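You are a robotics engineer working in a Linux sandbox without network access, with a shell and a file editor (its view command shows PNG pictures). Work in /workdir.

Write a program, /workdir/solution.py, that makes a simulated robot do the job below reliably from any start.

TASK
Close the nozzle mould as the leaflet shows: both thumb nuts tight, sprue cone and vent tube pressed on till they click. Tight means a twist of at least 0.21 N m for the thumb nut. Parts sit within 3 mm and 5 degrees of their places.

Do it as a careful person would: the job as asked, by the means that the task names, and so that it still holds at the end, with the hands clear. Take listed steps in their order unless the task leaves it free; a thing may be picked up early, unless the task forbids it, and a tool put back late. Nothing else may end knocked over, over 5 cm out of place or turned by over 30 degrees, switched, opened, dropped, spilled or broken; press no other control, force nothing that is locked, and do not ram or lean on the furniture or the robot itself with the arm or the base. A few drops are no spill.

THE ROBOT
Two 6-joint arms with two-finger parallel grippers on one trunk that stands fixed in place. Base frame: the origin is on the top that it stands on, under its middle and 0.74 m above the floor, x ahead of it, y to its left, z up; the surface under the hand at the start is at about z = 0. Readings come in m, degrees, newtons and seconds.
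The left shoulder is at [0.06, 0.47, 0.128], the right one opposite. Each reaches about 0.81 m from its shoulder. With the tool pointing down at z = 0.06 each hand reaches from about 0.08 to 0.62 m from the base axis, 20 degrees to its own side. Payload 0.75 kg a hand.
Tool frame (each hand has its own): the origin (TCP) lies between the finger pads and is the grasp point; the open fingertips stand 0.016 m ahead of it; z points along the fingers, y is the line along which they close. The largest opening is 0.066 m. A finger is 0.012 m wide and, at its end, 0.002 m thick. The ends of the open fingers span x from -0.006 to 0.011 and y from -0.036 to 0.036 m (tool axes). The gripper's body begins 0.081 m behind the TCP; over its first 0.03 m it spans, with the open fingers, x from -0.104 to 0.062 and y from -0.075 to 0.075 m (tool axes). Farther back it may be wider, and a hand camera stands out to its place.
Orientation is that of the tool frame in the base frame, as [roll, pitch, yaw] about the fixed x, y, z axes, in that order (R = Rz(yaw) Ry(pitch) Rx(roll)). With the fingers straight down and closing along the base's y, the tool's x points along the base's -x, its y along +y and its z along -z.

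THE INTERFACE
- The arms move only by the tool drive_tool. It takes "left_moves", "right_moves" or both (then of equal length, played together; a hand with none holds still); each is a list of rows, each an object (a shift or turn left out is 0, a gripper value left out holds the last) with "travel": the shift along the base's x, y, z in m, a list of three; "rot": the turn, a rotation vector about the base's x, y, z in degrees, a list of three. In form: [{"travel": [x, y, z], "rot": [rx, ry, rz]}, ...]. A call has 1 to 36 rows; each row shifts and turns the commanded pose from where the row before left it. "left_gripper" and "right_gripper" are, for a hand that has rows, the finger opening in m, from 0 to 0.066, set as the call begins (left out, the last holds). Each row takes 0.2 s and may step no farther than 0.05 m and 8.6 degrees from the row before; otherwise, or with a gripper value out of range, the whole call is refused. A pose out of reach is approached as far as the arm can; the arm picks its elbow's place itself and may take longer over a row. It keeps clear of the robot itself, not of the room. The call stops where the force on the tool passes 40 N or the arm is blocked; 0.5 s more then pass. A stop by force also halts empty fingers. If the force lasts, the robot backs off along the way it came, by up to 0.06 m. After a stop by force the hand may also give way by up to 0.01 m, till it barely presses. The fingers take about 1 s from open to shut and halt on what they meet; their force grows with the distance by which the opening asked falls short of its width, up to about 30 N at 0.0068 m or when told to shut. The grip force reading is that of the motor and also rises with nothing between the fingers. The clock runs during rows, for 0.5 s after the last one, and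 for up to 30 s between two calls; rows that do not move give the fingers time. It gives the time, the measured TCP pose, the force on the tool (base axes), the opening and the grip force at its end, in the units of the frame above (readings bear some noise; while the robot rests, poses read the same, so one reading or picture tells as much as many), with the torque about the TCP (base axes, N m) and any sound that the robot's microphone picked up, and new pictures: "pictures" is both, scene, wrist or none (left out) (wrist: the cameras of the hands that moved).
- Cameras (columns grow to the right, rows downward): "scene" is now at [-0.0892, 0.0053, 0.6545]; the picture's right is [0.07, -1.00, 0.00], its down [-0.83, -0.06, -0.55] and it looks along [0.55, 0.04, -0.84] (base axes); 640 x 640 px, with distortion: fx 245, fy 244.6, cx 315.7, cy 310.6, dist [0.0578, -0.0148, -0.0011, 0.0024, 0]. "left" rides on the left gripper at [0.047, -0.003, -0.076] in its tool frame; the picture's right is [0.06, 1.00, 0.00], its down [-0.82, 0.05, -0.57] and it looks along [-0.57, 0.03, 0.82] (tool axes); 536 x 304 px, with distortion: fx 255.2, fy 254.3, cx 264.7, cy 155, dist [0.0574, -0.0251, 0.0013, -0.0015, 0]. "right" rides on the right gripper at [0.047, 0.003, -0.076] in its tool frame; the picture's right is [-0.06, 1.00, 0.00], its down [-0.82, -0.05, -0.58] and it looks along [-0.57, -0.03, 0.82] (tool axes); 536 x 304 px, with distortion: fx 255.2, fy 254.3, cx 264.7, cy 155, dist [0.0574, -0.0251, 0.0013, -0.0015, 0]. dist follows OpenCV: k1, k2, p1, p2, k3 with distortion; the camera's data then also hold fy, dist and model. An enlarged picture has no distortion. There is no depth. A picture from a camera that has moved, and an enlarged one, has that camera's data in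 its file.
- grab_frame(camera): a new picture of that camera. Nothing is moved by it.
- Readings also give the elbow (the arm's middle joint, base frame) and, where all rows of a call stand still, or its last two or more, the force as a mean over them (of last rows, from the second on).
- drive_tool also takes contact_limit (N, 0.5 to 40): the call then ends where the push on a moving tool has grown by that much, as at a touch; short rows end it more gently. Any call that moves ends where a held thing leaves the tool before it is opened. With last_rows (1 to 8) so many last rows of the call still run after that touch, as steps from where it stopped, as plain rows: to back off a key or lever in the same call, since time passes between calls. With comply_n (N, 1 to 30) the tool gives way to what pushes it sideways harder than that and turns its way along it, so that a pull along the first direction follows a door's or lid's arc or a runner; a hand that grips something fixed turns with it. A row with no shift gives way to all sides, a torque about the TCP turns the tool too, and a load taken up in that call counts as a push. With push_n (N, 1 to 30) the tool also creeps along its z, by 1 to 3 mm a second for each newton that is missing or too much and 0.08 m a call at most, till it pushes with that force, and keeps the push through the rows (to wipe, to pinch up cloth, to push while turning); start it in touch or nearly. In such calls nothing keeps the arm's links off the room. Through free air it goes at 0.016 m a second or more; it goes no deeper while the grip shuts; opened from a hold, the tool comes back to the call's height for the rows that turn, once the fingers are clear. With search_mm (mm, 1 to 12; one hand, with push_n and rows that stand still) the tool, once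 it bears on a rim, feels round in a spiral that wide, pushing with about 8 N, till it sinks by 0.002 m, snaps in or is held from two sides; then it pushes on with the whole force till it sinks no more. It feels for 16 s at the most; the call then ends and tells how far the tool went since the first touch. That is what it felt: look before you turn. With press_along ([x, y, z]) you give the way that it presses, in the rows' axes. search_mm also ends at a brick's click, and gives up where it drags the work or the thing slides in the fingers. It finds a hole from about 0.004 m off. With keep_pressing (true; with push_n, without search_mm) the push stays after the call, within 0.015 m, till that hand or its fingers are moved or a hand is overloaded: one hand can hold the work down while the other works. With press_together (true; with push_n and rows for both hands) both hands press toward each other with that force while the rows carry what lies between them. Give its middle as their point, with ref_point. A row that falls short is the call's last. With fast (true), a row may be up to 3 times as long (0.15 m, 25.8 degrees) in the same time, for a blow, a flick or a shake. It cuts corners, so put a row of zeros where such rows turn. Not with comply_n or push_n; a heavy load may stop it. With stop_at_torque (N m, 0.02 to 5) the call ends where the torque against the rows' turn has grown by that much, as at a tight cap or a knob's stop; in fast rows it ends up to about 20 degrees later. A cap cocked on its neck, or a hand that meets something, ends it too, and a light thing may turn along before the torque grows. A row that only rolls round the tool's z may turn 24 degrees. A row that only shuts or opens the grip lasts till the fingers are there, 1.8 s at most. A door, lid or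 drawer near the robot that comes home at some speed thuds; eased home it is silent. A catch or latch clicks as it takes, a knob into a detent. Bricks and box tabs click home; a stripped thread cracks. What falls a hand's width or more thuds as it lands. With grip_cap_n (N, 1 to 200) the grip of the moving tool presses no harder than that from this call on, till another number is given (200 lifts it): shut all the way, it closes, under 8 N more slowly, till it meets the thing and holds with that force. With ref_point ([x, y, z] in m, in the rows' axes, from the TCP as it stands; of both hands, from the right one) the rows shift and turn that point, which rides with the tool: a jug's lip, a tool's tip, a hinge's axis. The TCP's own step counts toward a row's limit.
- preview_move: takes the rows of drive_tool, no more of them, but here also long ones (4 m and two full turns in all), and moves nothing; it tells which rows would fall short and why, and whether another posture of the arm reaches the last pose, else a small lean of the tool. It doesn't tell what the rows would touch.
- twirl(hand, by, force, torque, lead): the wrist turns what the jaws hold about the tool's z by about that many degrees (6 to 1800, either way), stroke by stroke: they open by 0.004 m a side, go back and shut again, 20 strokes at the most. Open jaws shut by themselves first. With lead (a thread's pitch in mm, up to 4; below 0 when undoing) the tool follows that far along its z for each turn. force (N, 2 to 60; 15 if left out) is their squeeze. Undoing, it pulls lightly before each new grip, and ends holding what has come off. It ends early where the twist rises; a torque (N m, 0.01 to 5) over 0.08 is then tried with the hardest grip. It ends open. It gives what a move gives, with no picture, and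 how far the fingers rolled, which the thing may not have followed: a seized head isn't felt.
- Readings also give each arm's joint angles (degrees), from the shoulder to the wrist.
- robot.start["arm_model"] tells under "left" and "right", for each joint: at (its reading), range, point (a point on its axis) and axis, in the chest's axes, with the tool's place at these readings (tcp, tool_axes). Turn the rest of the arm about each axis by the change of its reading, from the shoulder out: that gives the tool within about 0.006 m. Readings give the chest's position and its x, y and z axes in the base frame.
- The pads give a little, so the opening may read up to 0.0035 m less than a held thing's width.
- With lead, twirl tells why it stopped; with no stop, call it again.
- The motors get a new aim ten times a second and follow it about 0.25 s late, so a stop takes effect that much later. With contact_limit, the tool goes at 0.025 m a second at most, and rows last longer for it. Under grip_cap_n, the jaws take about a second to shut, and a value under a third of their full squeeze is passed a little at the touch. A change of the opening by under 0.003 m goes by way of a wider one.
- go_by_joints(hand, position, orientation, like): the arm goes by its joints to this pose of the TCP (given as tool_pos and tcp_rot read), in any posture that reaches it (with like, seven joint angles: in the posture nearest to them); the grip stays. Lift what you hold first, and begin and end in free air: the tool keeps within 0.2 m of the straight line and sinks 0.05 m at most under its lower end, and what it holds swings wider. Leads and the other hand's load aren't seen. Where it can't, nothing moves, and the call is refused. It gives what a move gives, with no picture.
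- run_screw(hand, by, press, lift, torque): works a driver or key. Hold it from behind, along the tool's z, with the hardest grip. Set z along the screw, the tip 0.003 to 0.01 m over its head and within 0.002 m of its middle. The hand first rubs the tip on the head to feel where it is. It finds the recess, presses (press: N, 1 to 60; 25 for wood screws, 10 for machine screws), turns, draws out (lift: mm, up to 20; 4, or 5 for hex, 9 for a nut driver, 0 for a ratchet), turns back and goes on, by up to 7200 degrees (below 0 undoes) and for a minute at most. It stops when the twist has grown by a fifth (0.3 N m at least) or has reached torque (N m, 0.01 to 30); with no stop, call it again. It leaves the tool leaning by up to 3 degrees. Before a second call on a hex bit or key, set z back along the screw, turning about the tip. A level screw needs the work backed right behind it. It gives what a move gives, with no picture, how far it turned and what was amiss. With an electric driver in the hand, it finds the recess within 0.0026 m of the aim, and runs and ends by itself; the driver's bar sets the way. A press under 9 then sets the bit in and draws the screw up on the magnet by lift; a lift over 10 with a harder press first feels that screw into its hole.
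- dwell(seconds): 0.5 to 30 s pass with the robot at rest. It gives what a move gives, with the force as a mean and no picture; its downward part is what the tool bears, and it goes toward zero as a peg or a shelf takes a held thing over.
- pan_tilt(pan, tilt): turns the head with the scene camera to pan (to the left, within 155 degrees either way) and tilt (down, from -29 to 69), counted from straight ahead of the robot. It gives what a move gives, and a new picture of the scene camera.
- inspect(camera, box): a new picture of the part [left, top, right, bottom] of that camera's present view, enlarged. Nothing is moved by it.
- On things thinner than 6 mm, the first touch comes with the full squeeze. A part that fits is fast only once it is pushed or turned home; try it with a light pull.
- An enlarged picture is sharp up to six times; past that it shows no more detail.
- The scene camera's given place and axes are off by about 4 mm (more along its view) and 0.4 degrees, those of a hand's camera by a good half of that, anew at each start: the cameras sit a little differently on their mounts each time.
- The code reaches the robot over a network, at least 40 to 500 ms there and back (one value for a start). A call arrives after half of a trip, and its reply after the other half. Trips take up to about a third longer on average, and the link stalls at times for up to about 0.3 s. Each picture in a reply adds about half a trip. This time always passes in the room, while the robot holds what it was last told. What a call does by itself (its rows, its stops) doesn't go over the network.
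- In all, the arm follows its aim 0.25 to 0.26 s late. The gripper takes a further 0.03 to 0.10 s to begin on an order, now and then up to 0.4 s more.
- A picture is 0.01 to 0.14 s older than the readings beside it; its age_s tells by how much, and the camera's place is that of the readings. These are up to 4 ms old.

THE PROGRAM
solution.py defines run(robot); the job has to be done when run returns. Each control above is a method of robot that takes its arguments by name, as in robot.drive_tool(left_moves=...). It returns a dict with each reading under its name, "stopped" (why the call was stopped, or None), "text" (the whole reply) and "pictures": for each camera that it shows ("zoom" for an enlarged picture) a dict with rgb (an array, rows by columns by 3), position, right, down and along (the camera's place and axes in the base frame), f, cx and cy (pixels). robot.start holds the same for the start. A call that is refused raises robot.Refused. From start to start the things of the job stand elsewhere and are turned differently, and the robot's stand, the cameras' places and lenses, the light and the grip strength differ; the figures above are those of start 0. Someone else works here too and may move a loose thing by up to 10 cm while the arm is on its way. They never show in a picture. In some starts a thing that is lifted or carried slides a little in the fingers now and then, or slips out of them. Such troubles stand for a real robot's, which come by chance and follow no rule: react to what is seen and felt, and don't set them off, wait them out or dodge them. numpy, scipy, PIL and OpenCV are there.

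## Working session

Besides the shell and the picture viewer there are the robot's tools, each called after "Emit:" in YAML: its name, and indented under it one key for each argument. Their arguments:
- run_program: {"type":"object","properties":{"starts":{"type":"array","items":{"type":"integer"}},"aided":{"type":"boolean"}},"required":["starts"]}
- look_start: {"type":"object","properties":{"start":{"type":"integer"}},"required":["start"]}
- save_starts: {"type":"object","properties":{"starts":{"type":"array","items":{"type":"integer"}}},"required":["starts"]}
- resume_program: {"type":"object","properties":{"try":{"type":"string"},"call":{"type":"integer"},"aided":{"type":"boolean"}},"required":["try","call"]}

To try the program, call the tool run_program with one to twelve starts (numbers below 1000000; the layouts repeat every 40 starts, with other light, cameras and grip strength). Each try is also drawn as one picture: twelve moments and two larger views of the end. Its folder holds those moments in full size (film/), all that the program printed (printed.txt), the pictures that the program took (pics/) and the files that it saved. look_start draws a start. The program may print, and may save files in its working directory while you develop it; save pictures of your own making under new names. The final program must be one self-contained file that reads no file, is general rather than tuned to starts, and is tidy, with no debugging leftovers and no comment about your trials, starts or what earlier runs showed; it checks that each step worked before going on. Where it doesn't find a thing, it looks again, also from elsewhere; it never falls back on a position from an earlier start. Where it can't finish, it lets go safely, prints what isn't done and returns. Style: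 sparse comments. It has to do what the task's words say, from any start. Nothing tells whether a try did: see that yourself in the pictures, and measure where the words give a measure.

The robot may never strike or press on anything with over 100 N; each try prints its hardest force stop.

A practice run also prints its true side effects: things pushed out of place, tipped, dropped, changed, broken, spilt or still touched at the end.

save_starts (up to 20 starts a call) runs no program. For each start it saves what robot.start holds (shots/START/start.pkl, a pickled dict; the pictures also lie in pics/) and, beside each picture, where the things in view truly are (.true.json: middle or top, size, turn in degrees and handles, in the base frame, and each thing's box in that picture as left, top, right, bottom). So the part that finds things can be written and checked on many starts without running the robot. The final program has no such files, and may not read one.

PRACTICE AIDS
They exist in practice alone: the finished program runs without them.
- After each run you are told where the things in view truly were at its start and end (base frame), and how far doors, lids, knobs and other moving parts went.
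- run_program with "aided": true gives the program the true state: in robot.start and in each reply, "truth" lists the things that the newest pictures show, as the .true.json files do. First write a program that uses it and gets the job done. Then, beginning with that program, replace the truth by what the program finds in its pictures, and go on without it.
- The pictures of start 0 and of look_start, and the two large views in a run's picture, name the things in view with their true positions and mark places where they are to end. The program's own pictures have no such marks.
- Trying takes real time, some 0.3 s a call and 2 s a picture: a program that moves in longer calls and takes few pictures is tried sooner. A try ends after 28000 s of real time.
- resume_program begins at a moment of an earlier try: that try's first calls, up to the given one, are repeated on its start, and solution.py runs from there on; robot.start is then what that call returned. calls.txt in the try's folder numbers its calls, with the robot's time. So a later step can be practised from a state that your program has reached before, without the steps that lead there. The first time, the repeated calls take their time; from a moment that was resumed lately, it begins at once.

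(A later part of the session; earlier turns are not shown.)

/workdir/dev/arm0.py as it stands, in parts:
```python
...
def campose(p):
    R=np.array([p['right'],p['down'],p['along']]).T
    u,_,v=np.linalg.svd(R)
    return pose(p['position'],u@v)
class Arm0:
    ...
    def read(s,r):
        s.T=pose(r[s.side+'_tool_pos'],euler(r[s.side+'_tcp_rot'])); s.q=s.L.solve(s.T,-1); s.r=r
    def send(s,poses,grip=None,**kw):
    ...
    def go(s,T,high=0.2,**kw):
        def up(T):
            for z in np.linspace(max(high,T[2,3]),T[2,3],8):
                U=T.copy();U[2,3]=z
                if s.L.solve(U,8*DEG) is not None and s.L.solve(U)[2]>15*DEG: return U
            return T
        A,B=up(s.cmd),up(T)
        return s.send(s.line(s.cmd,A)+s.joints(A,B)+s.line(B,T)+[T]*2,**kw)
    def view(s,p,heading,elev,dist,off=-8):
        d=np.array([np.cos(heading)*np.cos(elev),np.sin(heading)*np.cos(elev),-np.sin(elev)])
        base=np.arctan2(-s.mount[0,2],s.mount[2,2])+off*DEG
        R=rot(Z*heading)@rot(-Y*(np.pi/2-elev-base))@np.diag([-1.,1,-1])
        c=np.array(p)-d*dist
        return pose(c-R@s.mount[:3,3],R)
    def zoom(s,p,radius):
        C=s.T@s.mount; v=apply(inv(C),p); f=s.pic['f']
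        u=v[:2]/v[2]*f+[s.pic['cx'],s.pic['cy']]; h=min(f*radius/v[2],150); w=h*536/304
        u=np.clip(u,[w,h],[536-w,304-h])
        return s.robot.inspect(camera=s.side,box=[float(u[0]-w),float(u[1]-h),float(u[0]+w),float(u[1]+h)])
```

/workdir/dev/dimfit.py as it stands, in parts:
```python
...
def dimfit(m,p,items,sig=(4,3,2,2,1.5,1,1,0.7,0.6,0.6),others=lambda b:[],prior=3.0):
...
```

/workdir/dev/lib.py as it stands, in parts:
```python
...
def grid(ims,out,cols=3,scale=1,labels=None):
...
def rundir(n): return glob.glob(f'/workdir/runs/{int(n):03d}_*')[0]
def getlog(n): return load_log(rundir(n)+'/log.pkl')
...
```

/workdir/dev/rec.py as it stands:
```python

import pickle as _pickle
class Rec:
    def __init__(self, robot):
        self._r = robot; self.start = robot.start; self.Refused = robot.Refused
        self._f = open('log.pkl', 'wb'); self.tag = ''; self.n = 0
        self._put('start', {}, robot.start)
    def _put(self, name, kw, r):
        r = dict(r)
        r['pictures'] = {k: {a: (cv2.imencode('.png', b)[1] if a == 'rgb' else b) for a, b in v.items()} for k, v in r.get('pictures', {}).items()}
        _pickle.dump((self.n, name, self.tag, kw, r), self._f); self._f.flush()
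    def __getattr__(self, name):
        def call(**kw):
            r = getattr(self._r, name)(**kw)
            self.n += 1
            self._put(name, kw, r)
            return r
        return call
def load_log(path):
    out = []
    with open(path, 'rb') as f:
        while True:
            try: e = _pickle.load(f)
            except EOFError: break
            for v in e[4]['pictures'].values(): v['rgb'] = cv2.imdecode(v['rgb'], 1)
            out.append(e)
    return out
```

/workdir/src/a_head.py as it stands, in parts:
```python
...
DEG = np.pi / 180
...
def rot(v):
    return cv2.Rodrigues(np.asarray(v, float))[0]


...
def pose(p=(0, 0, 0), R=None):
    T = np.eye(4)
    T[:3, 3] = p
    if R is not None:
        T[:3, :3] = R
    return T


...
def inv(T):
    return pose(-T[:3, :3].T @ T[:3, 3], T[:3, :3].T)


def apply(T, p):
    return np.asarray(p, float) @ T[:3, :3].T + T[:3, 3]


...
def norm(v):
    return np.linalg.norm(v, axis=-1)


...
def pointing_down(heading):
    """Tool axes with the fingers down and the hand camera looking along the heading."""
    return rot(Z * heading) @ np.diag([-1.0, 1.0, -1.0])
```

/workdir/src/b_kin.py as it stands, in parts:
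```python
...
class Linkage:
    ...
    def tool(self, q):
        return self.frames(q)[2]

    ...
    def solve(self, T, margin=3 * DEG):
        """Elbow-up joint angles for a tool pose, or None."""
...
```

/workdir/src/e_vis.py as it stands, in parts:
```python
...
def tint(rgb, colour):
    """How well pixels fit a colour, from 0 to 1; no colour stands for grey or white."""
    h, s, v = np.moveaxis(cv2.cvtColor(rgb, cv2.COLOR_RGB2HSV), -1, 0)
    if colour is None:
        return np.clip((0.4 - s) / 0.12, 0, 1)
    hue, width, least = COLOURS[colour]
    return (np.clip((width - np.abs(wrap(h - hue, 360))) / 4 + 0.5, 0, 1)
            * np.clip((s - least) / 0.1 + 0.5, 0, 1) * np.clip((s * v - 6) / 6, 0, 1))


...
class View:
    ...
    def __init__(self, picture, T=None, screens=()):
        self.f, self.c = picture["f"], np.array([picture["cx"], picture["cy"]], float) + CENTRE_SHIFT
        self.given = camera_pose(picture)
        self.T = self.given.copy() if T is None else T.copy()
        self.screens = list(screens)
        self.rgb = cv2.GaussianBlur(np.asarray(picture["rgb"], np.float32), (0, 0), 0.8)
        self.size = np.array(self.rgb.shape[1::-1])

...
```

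View /tmp/m.png

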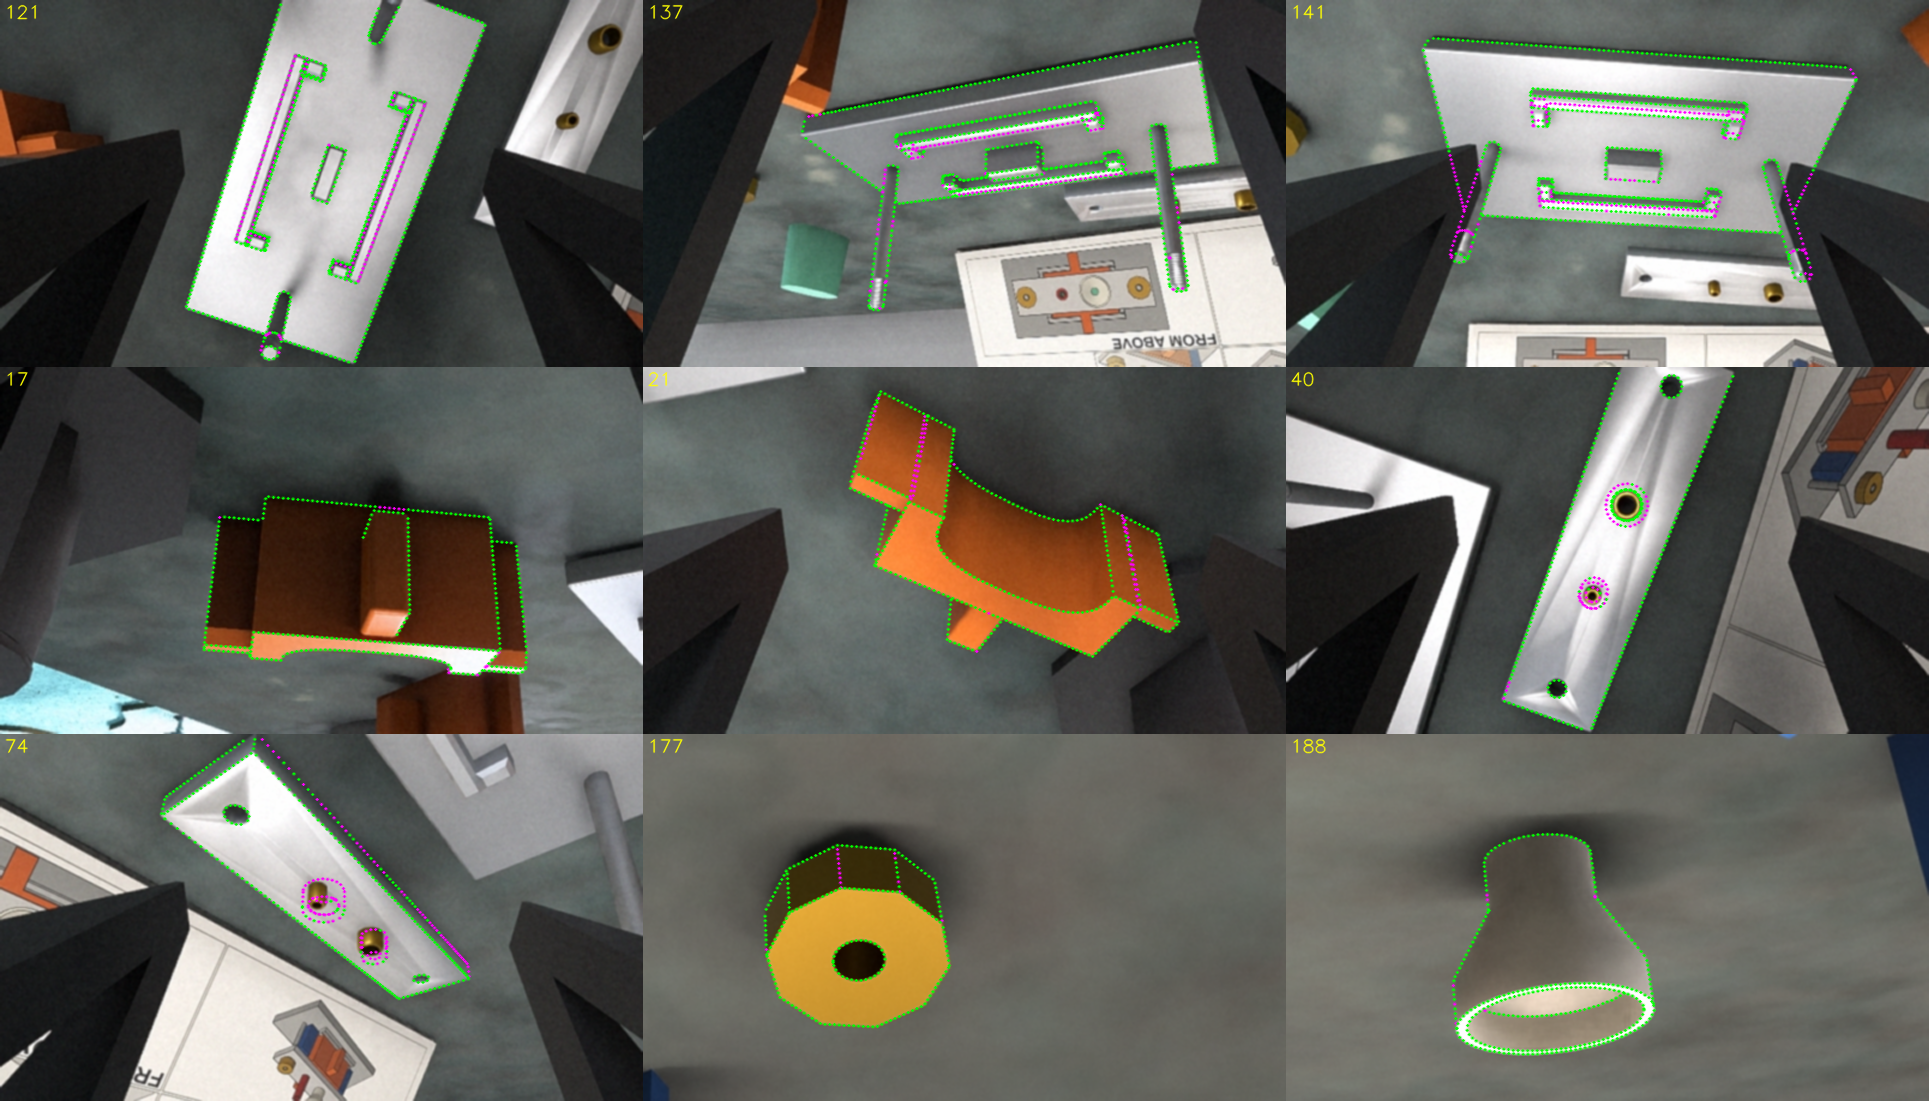

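```bash
cd /workdir && cat > dev/exp2.py <<'EOF'

def scene_zoom(robot,p,radius):
    c=robot.start['pictures']['scene']; v=apply(inv(campose(c)),p)
    u=cv2.projectPoints(v[None],np.zeros(3),np.zeros(3),np.array([[c['f'],0,c['cx']],[0,c['fy'],c['cy']],[0,0,1]]),np.array(c['dist']))[0].ravel()
    h=max(c['f']*radius/v[2],53.5); u=np.clip(u,h,640-h)
    return robot.inspect(camera='scene',box=[float(x) for x in (u[0]-h,u[1]-h,u[0]+h,u[1]+h)])
def run(robot):
    robot=Rec(robot)
    L,R=Arm0(robot,'left'),Arm0(robot,'right')
    th=robot.start['truth']
    rng=np.random.default_rng(int(robot.start['left_tool_pos'][0]*1e4))
    R.go(pose([0.3,-0.5,0.25],pointing_down(0)))
    robot.tag=('overview',)
    L.go(pose([0.3,0.6,0.25],pointing_down(0)),pictures='scene')
    for t in th:
        n=t['name']
        if n in('leaflet','casting resin can'): continue
        robot.tag=('scene',t)
        scene_zoom(robot,t['centre'],norm(t['size'])/2+0.005)
        if 'plate' in n: plate=t
        if 'lid' in n: lid=t
    for t,hd,el in ((plate,rng.uniform(-100,10),rng.uniform(35,70)),(lid,rng.uniform(-70,30),rng.uniform(40,70))):
        p=np.array(t['centre']);p[2]=0.02
        T=L.view(p,hd*DEG,el*DEG,0.3,off=10)
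        if L.L.solve(T) is None or norm((T[:3,3]-T[:3,2]*0.2-L.L.shoulder)[:2])<0.17: continue
        robot.tag=('tile',t)
        L.go(T)
        for s in (-0.075,0,0.075):
            L.zoom(p+s*rot(Z*t['yaw']*DEG)[:,0],0.05)
        if t is plate:
            for s in (-0.078,0.078): L.zoom(p+s*rot(Z*t['yaw']*DEG)[:,0]+Z*0.06,0.035)
    p=np.array(plate['centre'])
    robot.tag=('finger',)
    L.go(pose([p[0]-0.07,p[1],0.125],pointing_down(0)),pictures='wrist')
    scene_zoom(robot,L.T[:3,3]+Z*0.03,0.08)
    for g in (0.033,0.004):
        L.send([L.cmd]*5,grip=g,pictures='wrist')
    L.go(pose([p[0],p[1],0.14],pointing_down(rng.choice([0,-45,-90])*DEG)),grip=0.04)
    scene_zoom(robot,L.T[:3,3]+Z*0.03,0.08)
    R.go(R.view([p[0],p[1],0.10],90*DEG,15*DEG,0.33,off=0))
    R.zoom(L.T[:3,3]+Z*0.04,0.08)
    R.zoom(L.T[:3,3],0.3)
    robot.tag=('fric',)
    for k in range(30):
        q=L.L.solve(L.cmd)+rng.normal(0,0.4,6)*DEG
        if k%10==0: q=L.L.solve(pose([rng.uniform(0.25,0.38),rng.uniform(0.03,0.25),0.15],pointing_down(0))); L.go(L.L.tool(q),high=0.15); q0=q
        q=q0+(q-q0)*0.8
        L.send([L.L.tool(q)]*4)
EOF
cat src/a_head.py src/b_kin.py dev/rec.py dev/arm0.py dev/exp2.py > solution.py
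```

```text
(no output)
```

Emit:
run_program:
  starts: [2,3,9,21,27,35]
  aided: true

```text
start 2: the program ran to its end; ended at 114 s after 65 calls; force stops 0; side effects: none; picture: runs/007_start2/film.png
truly, at the start (base frame, m): oval core middle [0.213, -0.064, 0.025], turned -170.0 degrees; mould half middle [0.085, 0.287, 0.028], turned 30.0 degrees; flange clip middle [0.207, 0.326, 0.022], turned 151.0 degrees; mould half middle [0.263, 0.43, 0.028], turned 79.0 degrees; flange clip middle [0.343, -0.152, 0.022], turned 26.0 degrees; mould lid middle [0.394, 0.315, 0.01], turned -91.0 degrees; thumb nut middle [0.218, -0.005, 0.008], turned -46.0 degrees; thumb nut middle [0.114, 0.052, 0.008], turned -22.0 degrees; sprue cone middle [0.087, -0.083, 0.019], turned 158.0 degrees; vent tube middle [0.412, -0.066, 0.02], turned 152.0 degrees; mould base plate middle [0.23, 0.15, 0.048], turned -90.0 degrees; leaflet middle [0.558, 0.096, 0.133], turned -90.0 degrees
truly, at the end (base frame, m): oval core middle [0.213, -0.064, 0.025], turned -170.0 degrees; mould half middle [0.085, 0.287, 0.028], turned 30.0 degrees; flange clip middle [0.207, 0.326, 0.022], turned 151.0 degrees; mould half middle [0.263, 0.43, 0.028], turned 79.0 degrees; flange clip middle [0.343, -0.152, 0.022], turned 26.0 degrees; mould lid middle [0.394, 0.315, 0.01], turned -91.0 degrees; thumb nut middle [0.218, -0.005, 0.008], turned -46.0 degrees; thumb nut middle [0.114, 0.052, 0.008], turned -22.0 degrees; sprue cone middle [0.087, -0.083, 0.019], turned 158.0 degrees; vent tube middle [0.412, -0.066, 0.02], turned 152.0 degrees; mould base plate middle [0.23, 0.15, 0.048], turned -90.0 degrees; leaflet middle [0.558, 0.096, 0.133], turned -90.0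 degrees

start 3: the program ran to its end; ended at 93 s after 65 calls; force stops 0; side effects: none; picture: runs/007_start3/film.png
truly, at the start (base frame, m): oval core middle [0.469, -0.256, 0.025], turned 147.0 degrees; mould half middle [0.475, 0.082, 0.028], turned -123.0 degrees; flange clip middle [0.222, 0.238, 0.022], turned 129.0 degrees; mould half middle [0.299, 0.271, 0.028], turned 76.0 degrees; flange clip middle [0.168, 0.148, 0.022], turned -20.0 degrees; mould lid middle [0.489, 0.288, 0.01], turned -101.0 degrees; thumb nut middle [0.453, -0.127, 0.008], turned -78.0 degrees; thumb nut middle [0.441, -0.03, 0.008], turned 163.0 degrees; sprue cone middle [0.17, -0.152, 0.019], turned 176.0 degrees; vent tube middle [0.431, -0.173, 0.02], turned 140.0 degrees; mould base plate middle [0.33, 0.05, 0.048], turned -90.0 degrees; leaflet middle [0.655, 0.114, 0.133], turned -89.0 degrees
truly, at the end (base frame, m): oval core middle [0.469, -0.256, 0.025], turned 147.0 degrees; mould half middle [0.475, 0.082, 0.028], turned -123.0 degrees; flange clip middle [0.222, 0.238, 0.022], turned 129.0 degrees; mould half middle [0.299, 0.271, 0.028], turned 76.0 degrees; flange clip middle [0.168, 0.148, 0.022], turned -20.0 degrees; mould lid middle [0.489, 0.288, 0.01], turned -101.0 degrees; thumb nut middle [0.453, -0.127, 0.008], turned -78.0 degrees; thumb nut middle [0.441, -0.03, 0.008], turned 163.0 degrees; sprue cone middle [0.17, -0.152, 0.019], turned 176.0 degrees; vent tube middle [0.431, -0.173, 0.02], turned 140.0 degrees; mould base plate middle [0.33, 0.05, 0.048], turned -90.0 degrees; leaflet middle [0.655, 0.114, 0.133], turned -89.0 degrees

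start 9: the program ran to its end; ended at 94 s after 65 calls; force stops 0; side effects: none; picture: runs/007_start9/film.png
truly, at the start (base frame, m): oval core middle [0.438, 0.14, 0.025], turned 93.0 degrees; mould half middle [0.283, 0.433, 0.028], turned -88.0 degrees; flange clip middle [0.426, -0.303, 0.022], turned 25.0 degrees; mould half middle [0.151, 0.156, 0.028], turned -110.0 degrees; flange clip middle [0.4, -0.115, 0.022], turned 60.0 degrees; mould lid middle [0.444, 0.402, 0.01], turned -66.0 degrees; thumb nut middle [0.482, -0.007, 0.008], turned -133.0 degrees; thumb nut middle [0.269, -0.159, 0.008], turned 32.0 degrees; sprue cone middle [0.31, -0.09, 0.019], turned 130.0 degrees; vent tube middle [0.481, 0.177, 0.02], turned -62.0 degrees; mould base plate middle [0.33, 0.15, 0.048], turned -90.0 degrees; leaflet middle [0.651, 0.138, 0.133], turned -90.0 degrees
truly, at the end (base frame, m): oval core middle [0.438, 0.14, 0.025], turned 93.0 degrees; mould half middle [0.283, 0.433, 0.028], turned -88.0 degrees; flange clip middle [0.426, -0.303, 0.022], turned 25.0 degrees; mould half middle [0.151, 0.156, 0.028], turned -110.0 degrees; flange clip middle [0.4, -0.115, 0.022], turned 60.0 degrees; mould lid middle [0.444, 0.402, 0.01], turned -66.0 degrees; thumb nut middle [0.482, -0.007, 0.008], turned -133.0 degrees; thumb nut middle [0.269, -0.159, 0.008], turned 32.0 degrees; sprue cone middle [0.31, -0.09, 0.019], turned 130.0 degrees; vent tube middle [0.481, 0.177, 0.02], turned -62.0 degrees; mould base plate middle [0.33, 0.15, 0.048], turned -90.0 degrees; leaflet middle [0.651, 0.138, 0.133], turned -90.0 degrees

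start 21: the program ran to its end; ended at 84 s after 65 calls; force stops 0; side effects: none; picture: runs/007_start21/film.png
truly, at the start (base frame, m): oval core middle [0.403, -0.111, 0.025], turned 137.0 degrees; mould half middle [0.433, 0.518, 0.028], turned -16.0 degrees; flange clip middle [0.345, -0.022, 0.022], turned -81.0 degrees; mould half middle [0.319, 0.355, 0.028], turned 71.0 degrees; flange clip middle [0.472, -0.046, 0.022], turned 86.0 degrees; mould lid middle [0.469, 0.162, 0.01], turned 86.0 degrees; thumb nut middle [0.175, -0.235, 0.008], turned -166.0 degrees; thumb nut middle [0.26, -0.066, 0.008], turned -32.0 degrees; sprue cone middle [0.195, -0.03, 0.019], turned 103.0 degrees; vent tube middle [0.29, 0.004, 0.02], turned 14.0 degrees; mould base plate middle [0.33, 0.15, 0.048], turned -90.0 degrees; leaflet middle [0.654, 0.159, 0.133], turned -87.0 degrees
truly, at the end (base frame, m): oval core middle [0.403, -0.111, 0.025], turned 137.0 degrees; mould half middle [0.433, 0.518, 0.028], turned -16.0 degrees; flange clip middle [0.345, -0.022, 0.022], turned -81.0 degrees; mould half middle [0.319, 0.355, 0.028], turned 71.0 degrees; flange clip middle [0.472, -0.046, 0.022], turned 86.0 degrees; mould lid middle [0.469, 0.162, 0.01], turned 86.0 degrees; thumb nut middle [0.175, -0.235, 0.008], turned -166.0 degrees; thumb nut middle [0.26, -0.066, 0.008], turned -32.0 degrees; sprue cone middle [0.195, -0.03, 0.019], turned 103.0 degrees; vent tube middle [0.29, 0.004, 0.02], turned 14.0 degrees; mould base plate middle [0.33, 0.15, 0.048], turned -90.0 degrees; leaflet middle [0.654, 0.159, 0.133], turned -87.0 degrees

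start 27: the program ran to its end; ended at 87 s after 65 calls; force stops 0; side effects: none; picture: runs/007_start27/film.png
truly, at the start (base frame, m): oval core middle [0.351, -0.261, 0.025], turned 130.0 degrees; mould half middle [0.161, 0.311, 0.028], turned -109.0 degrees; flange clip middle [0.463, 0.122, 0.022], turned -83.0 degrees; mould half middle [0.148, 0.09, 0.028], turned -41.0 degrees; flange clip middle [0.472, -0.395, 0.022], turned 175.0 degrees; mould lid middle [0.35, 0.314, 0.01], turned 110.0 degrees; thumb nut middle [0.432, -0.099, 0.008], turned 42.0 degrees; thumb nut middle [0.489, -0.155, 0.008], turned 54.0 degrees; sprue cone middle [0.166, -0.261, 0.019], turned -18.0 degrees; vent tube middle [0.353, -0.187, 0.02], turned -128.0 degrees; mould base plate middle [0.33, 0.05, 0.048], turned -90.0 degrees; leaflet middle [0.645, 0.166, 0.133], turned -91.0 degrees
truly, at the end (base frame, m): oval core middle [0.351, -0.261, 0.025], turned 130.0 degrees; mould half middle [0.161, 0.311, 0.028], turned -109.0 degrees; flange clip middle [0.463, 0.122, 0.022], turned -83.0 degrees; mould half middle [0.148, 0.09, 0.028], turned -41.0 degrees; flange clip middle [0.472, -0.395, 0.022], turned 175.0 degrees; mould lid middle [0.35, 0.314, 0.01], turned 110.0 degrees; thumb nut middle [0.432, -0.099, 0.008], turned 42.0 degrees; thumb nut middle [0.489, -0.155, 0.008], turned 54.0 degrees; sprue cone middle [0.166, -0.261, 0.019], turned -18.0 degrees; vent tube middle [0.353, -0.187, 0.02], turned -128.0 degrees; mould base plate middle [0.33, 0.05, 0.048], turned -90.0 degrees; leaflet middle [0.645, 0.166, 0.133], turned -91.0 degrees

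start 35: the program ran to its end; ended at 88 s after 65 calls; force stops 0; side effects: none; picture: runs/007_start35/film.png
truly, at the start (base frame, m): oval core middle [0.465, 0.057, 0.025], turned 154.0 degrees; mould half middle [0.213, 0.237, 0.028], turned -81.0 degrees; flange clip middle [0.486, -0.092, 0.022], turned 178.0 degrees; mould half middle [0.35, 0.281, 0.028], turned -68.0 degrees; flange clip middle [0.187, -0.253, 0.022], turned 119.0 degrees; mould lid middle [0.489, 0.219, 0.01], turned -90.0 degrees; thumb nut middle [0.427, 0.168, 0.008], turned 128.0 degrees; thumb nut middle [0.342, -0.148, 0.008], turned -63.0 degrees; sprue cone middle [0.134, -0.115, 0.019], turned 96.0 degrees; vent tube middle [0.29, -0.105, 0.02], turned -180.0 degrees; mould base plate middle [0.33, 0.05, 0.048], turned -90.0 degrees; leaflet middle [0.638, 0.018, 0.133], turned -89.0 degrees
truly, at the end (base frame, m): oval core middle [0.465, 0.057, 0.025], turned 154.0 degrees; mould half middle [0.213, 0.237, 0.028], turned -81.0 degrees; flange clip middle [0.486, -0.092, 0.022], turned 178.0 degrees; mould half middle [0.35, 0.281, 0.028], turned -68.0 degrees; flange clip middle [0.187, -0.253, 0.022], turned 119.0 degrees; mould lid middle [0.489, 0.219, 0.01], turned -90.0 degrees; thumb nut middle [0.427, 0.168, 0.008], turned 128.0 degrees; thumb nut middle [0.342, -0.148, 0.008], turned -63.0 degrees; sprue cone middle [0.134, -0.115, 0.019], turned 96.0 degrees; vent tube middle [0.29, -0.105, 0.02], turned -180.0 degrees; mould base plate middle [0.33, 0.05, 0.048], turned -90.0 degrees; leaflet middle [0.638, 0.018, 0.133], turned -89.0 degrees
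```

```bash
cd /workdir && ls runs && cat > /tmp/t.py <<'EOF'
exec(open('/workdir/dev/lib.py').read())
ims=[];im2=[]
for k in range(7,13):
    log=getlog(k)
    P=[list(r['pictures'].values())[0]['rgb'] for n,name,tag,kw,r in log if tag==('finger',) and r['pictures']]
    g=lambda x:(255*(x/255)**0.6).astype(np.uint8)
    if k==7: ims+=[g(P[0]),g(P[2]),g(P[3])]
    ims.append(g(P[5][::-1,::-1]))
    if k<9: im2.append(cv2.resize(g(P[4]),(536,536))[150:456])
    if k==7: im2.append(g(P[6][::-1,::-1]))
grid(ims+im2,'/tmp/m.png',3,1)
EOF
python3 /tmp/t.py
```

```text
003_start0
004_start0
005_start13
006_start31
007_start2
007_start21
007_start27
007_start3
007_start35
007_start9Traceback (most recent call last):
  File "/tmp/t.py", line 4, in <module>
    log=getlog(k)
  File "<string>", line 16, in getlog
  File "<string>", line 15, in rundir
IndexError: list index out of range
```

View /tmp/m.png

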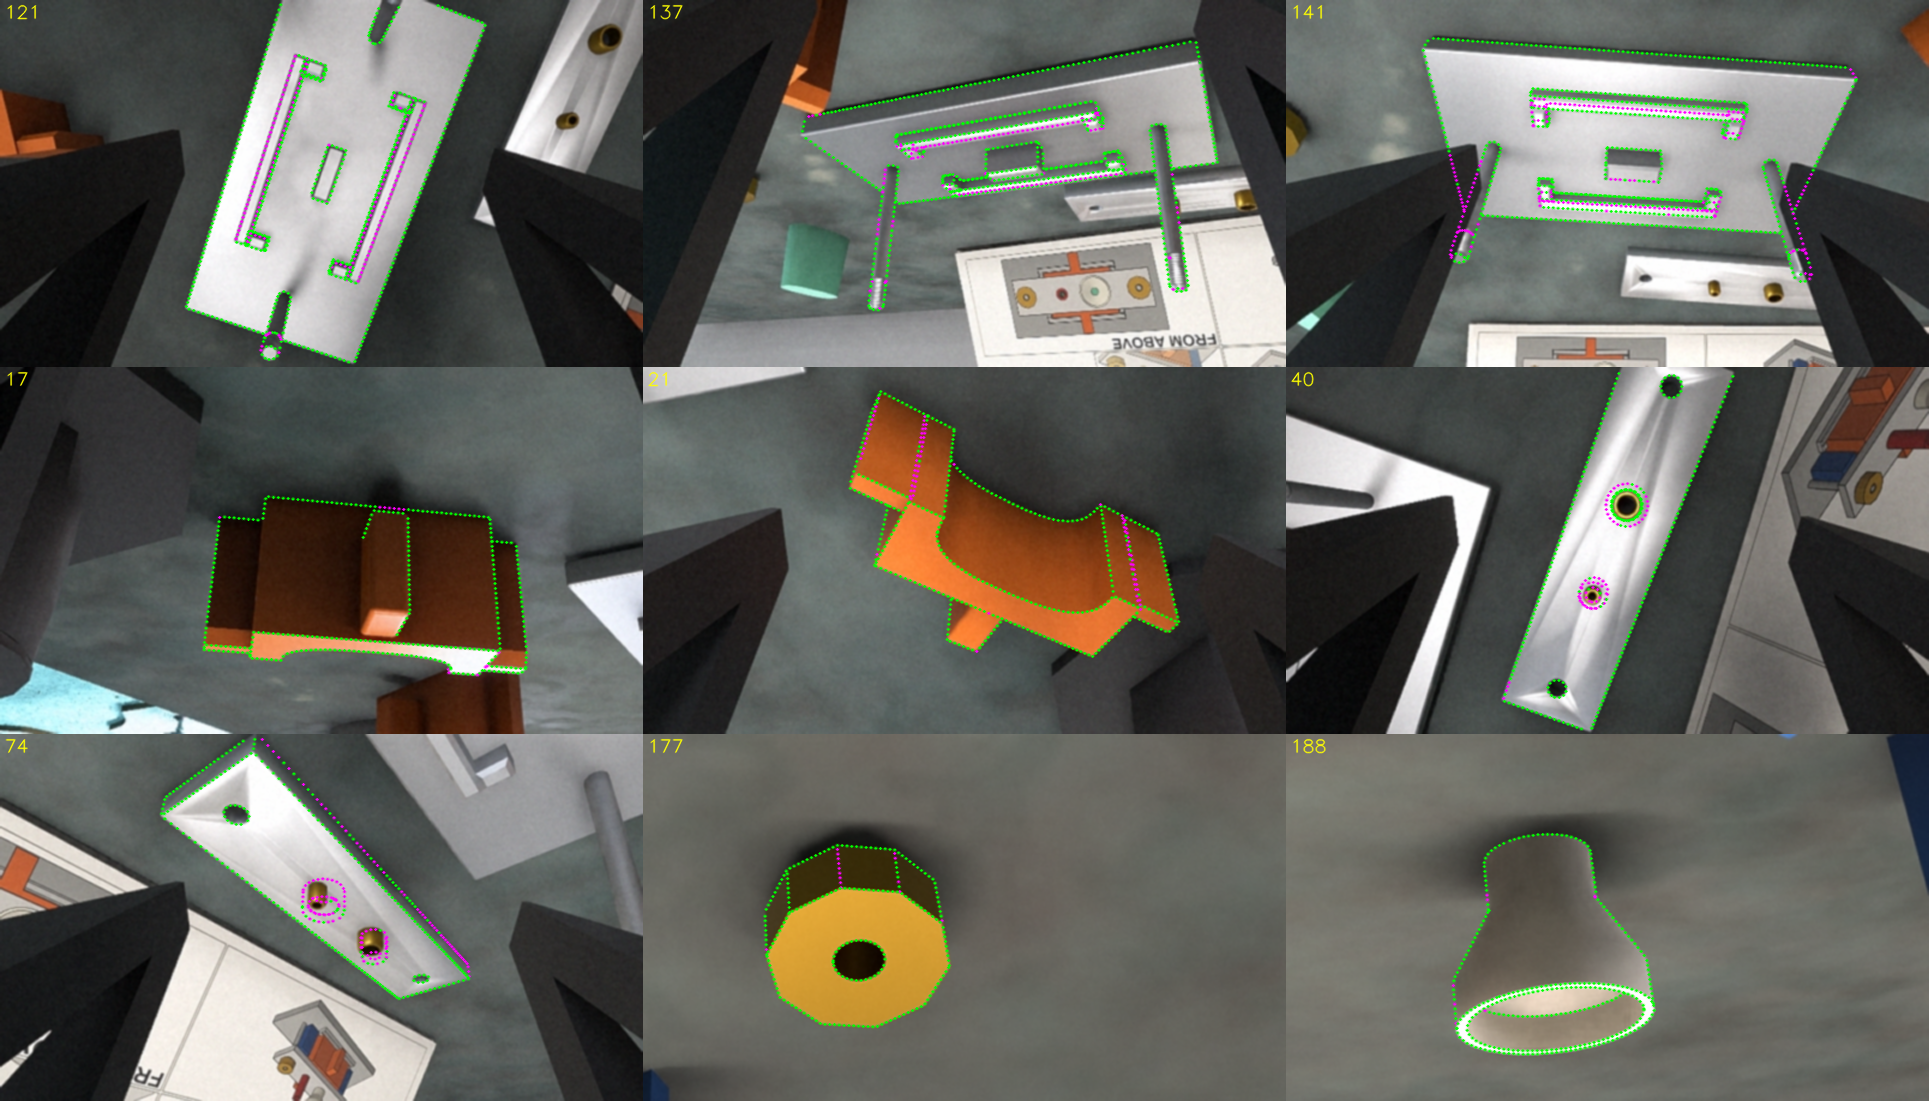

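```bash
cd /workdir && cat >> dev/lib.py <<'EOF'
def rundirs(n): return sorted(glob.glob(f'/workdir/runs/{int(n):03d}_*'),key=lambda d:int(d.split('start')[-1]))
def getlog(n,s=None): return load_log((rundir(n) if s is None else f'/workdir/runs/{int(n):03d}_start{s}')+'/log.pkl')
def gam(x): return (255*(x/255)**0.6).astype(np.uint8)
EOF
sed -i 's/for k in range(7,13):/for k,s in enumerate((2,3,9,21,27,35),7):/; s/getlog(k)/getlog(7,s)/' /tmp/t.py; python3 /tmp/t.py
```

```text
(no output)
```

View /tmp/m.png

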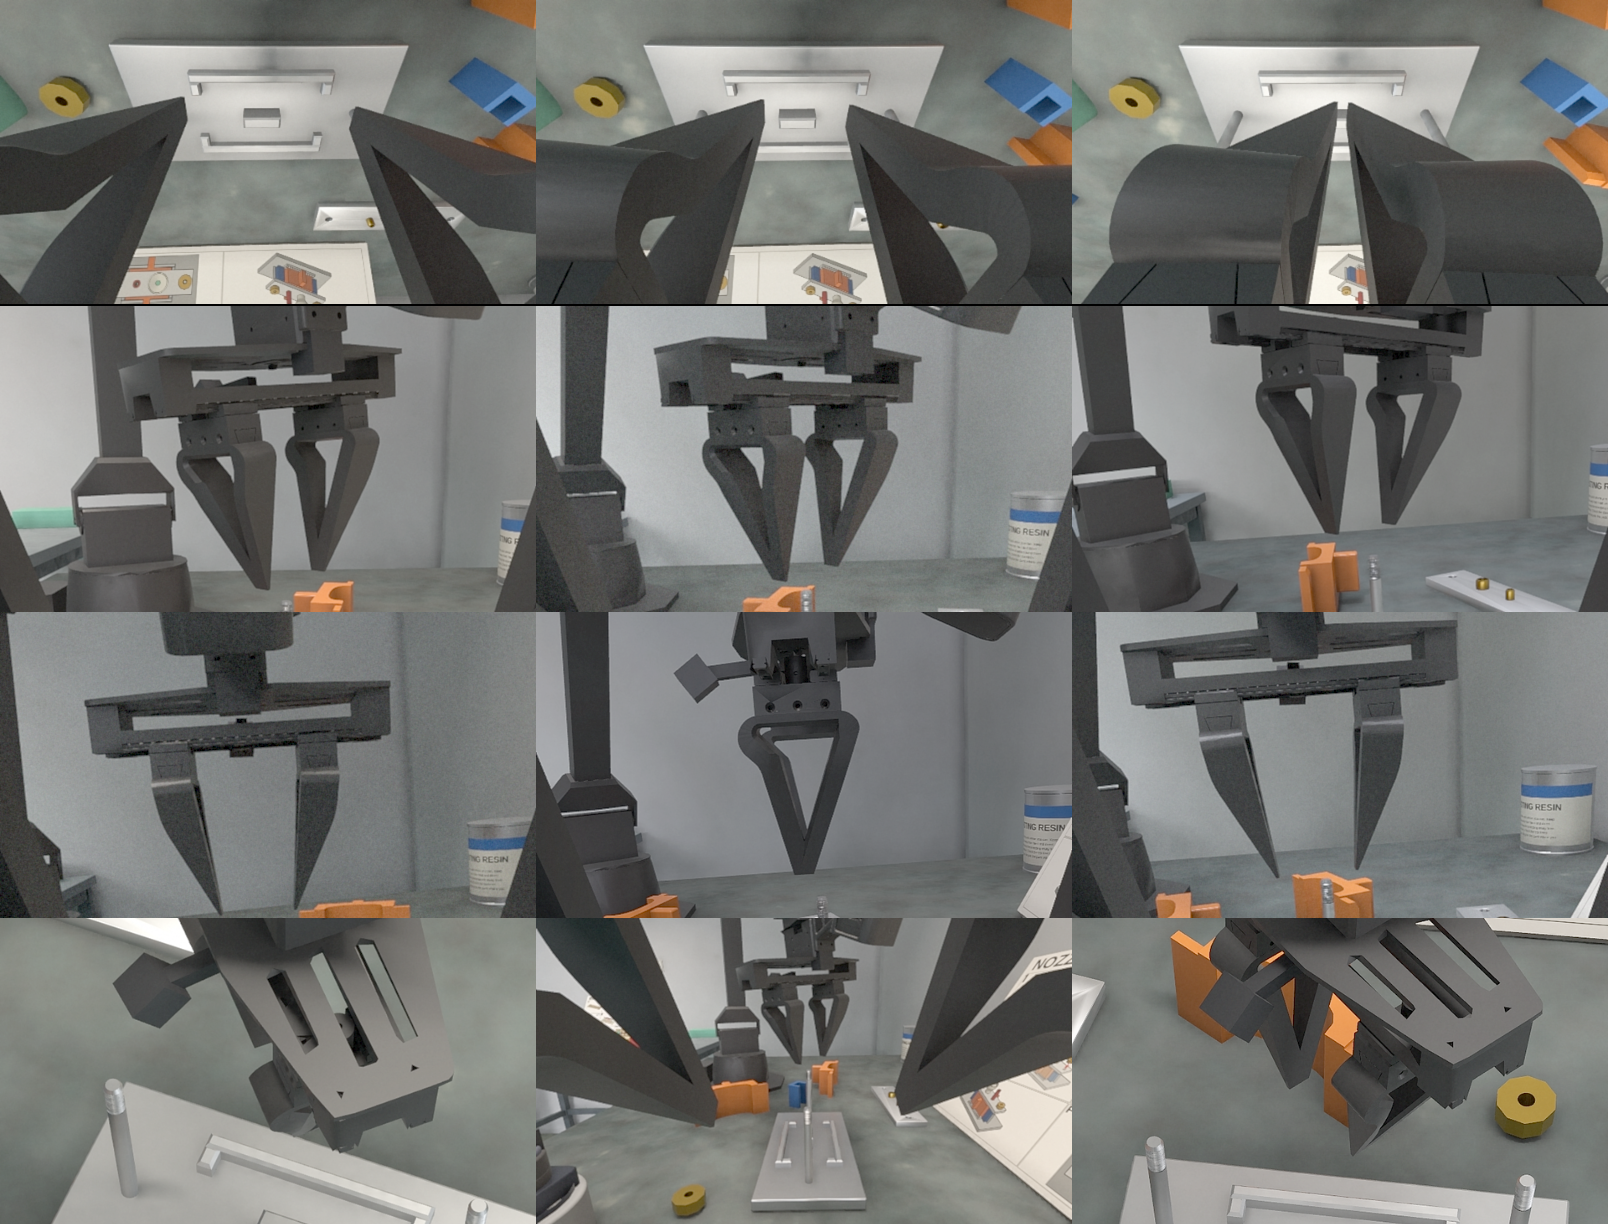

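```bash
cd /workdir && python3 - <<'EOF'
s=open('src/e_vis.py').read()
s=s.replace('''    """How well pixels fit a colour, from 0 to 1; no colour stands for grey or white."""
    h, s, v = np.moveaxis(cv2.cvtColor(rgb, cv2.COLOR_RGB2HSV), -1, 0)
    if colour is None:
        return np.clip((0.4 - s) / 0.12, 0, 1)
''','''    """How well pixels fit a colour, from 0 to 1; without a colour all fit."""
    if colour is None:
        return np.ones(rgb.shape[:2], np.float32)
    h, s, v = np.moveaxis(cv2.cvtColor(rgb, cv2.COLOR_RGB2HSV), -1, 0)
''')
s=s.replace('''        self.rgb = cv2.GaussianBlur(np.asarray(picture["rgb"], np.float32), (0, 0), 0.8)
''','''        rgb = np.asarray(picture["rgb"], np.float32)
        if "dist" in picture:
            lens, plain = (np.array([[self.f, 0, self.c[0]], [0, fy, self.c[1]], [0, 0, 1]])
                           for fy in (picture["fy"], self.f))
            maps = cv2.initUndistortRectifyMap(lens, np.array(picture["dist"], float), None, plain,
                                               rgb.shape[1::-1], cv2.CV_32FC1)
            rgb = cv2.remap(rgb, *maps, cv2.INTER_LINEAR, borderMode=cv2.BORDER_REPLICATE)
        self.rgb = cv2.GaussianBlur(rgb, (0, 0), 0.5 if "dist" in picture else 0.8)
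''')
open('src/e_vis.py','w').write(s)
EOF
cat > /tmp/t.py <<'EOF'
exec(open('/workdir/dev/lib.py').read())
ims=[]
for s in (2,9,35):
    log=getlog(7,s)
    P=[list(r['pictures'].values())[0]['rgb'][::-1,::-1] for n,name,tag,kw,r in log if tag and tag[0]=='tile' and r['pictures']]
    ims+=[P[0],P[1],P[3],P[6]]
grid(ims,'/tmp/m.png',4,0.92)
EOF
python3 /tmp/t.py
```

```text
(no output)
```

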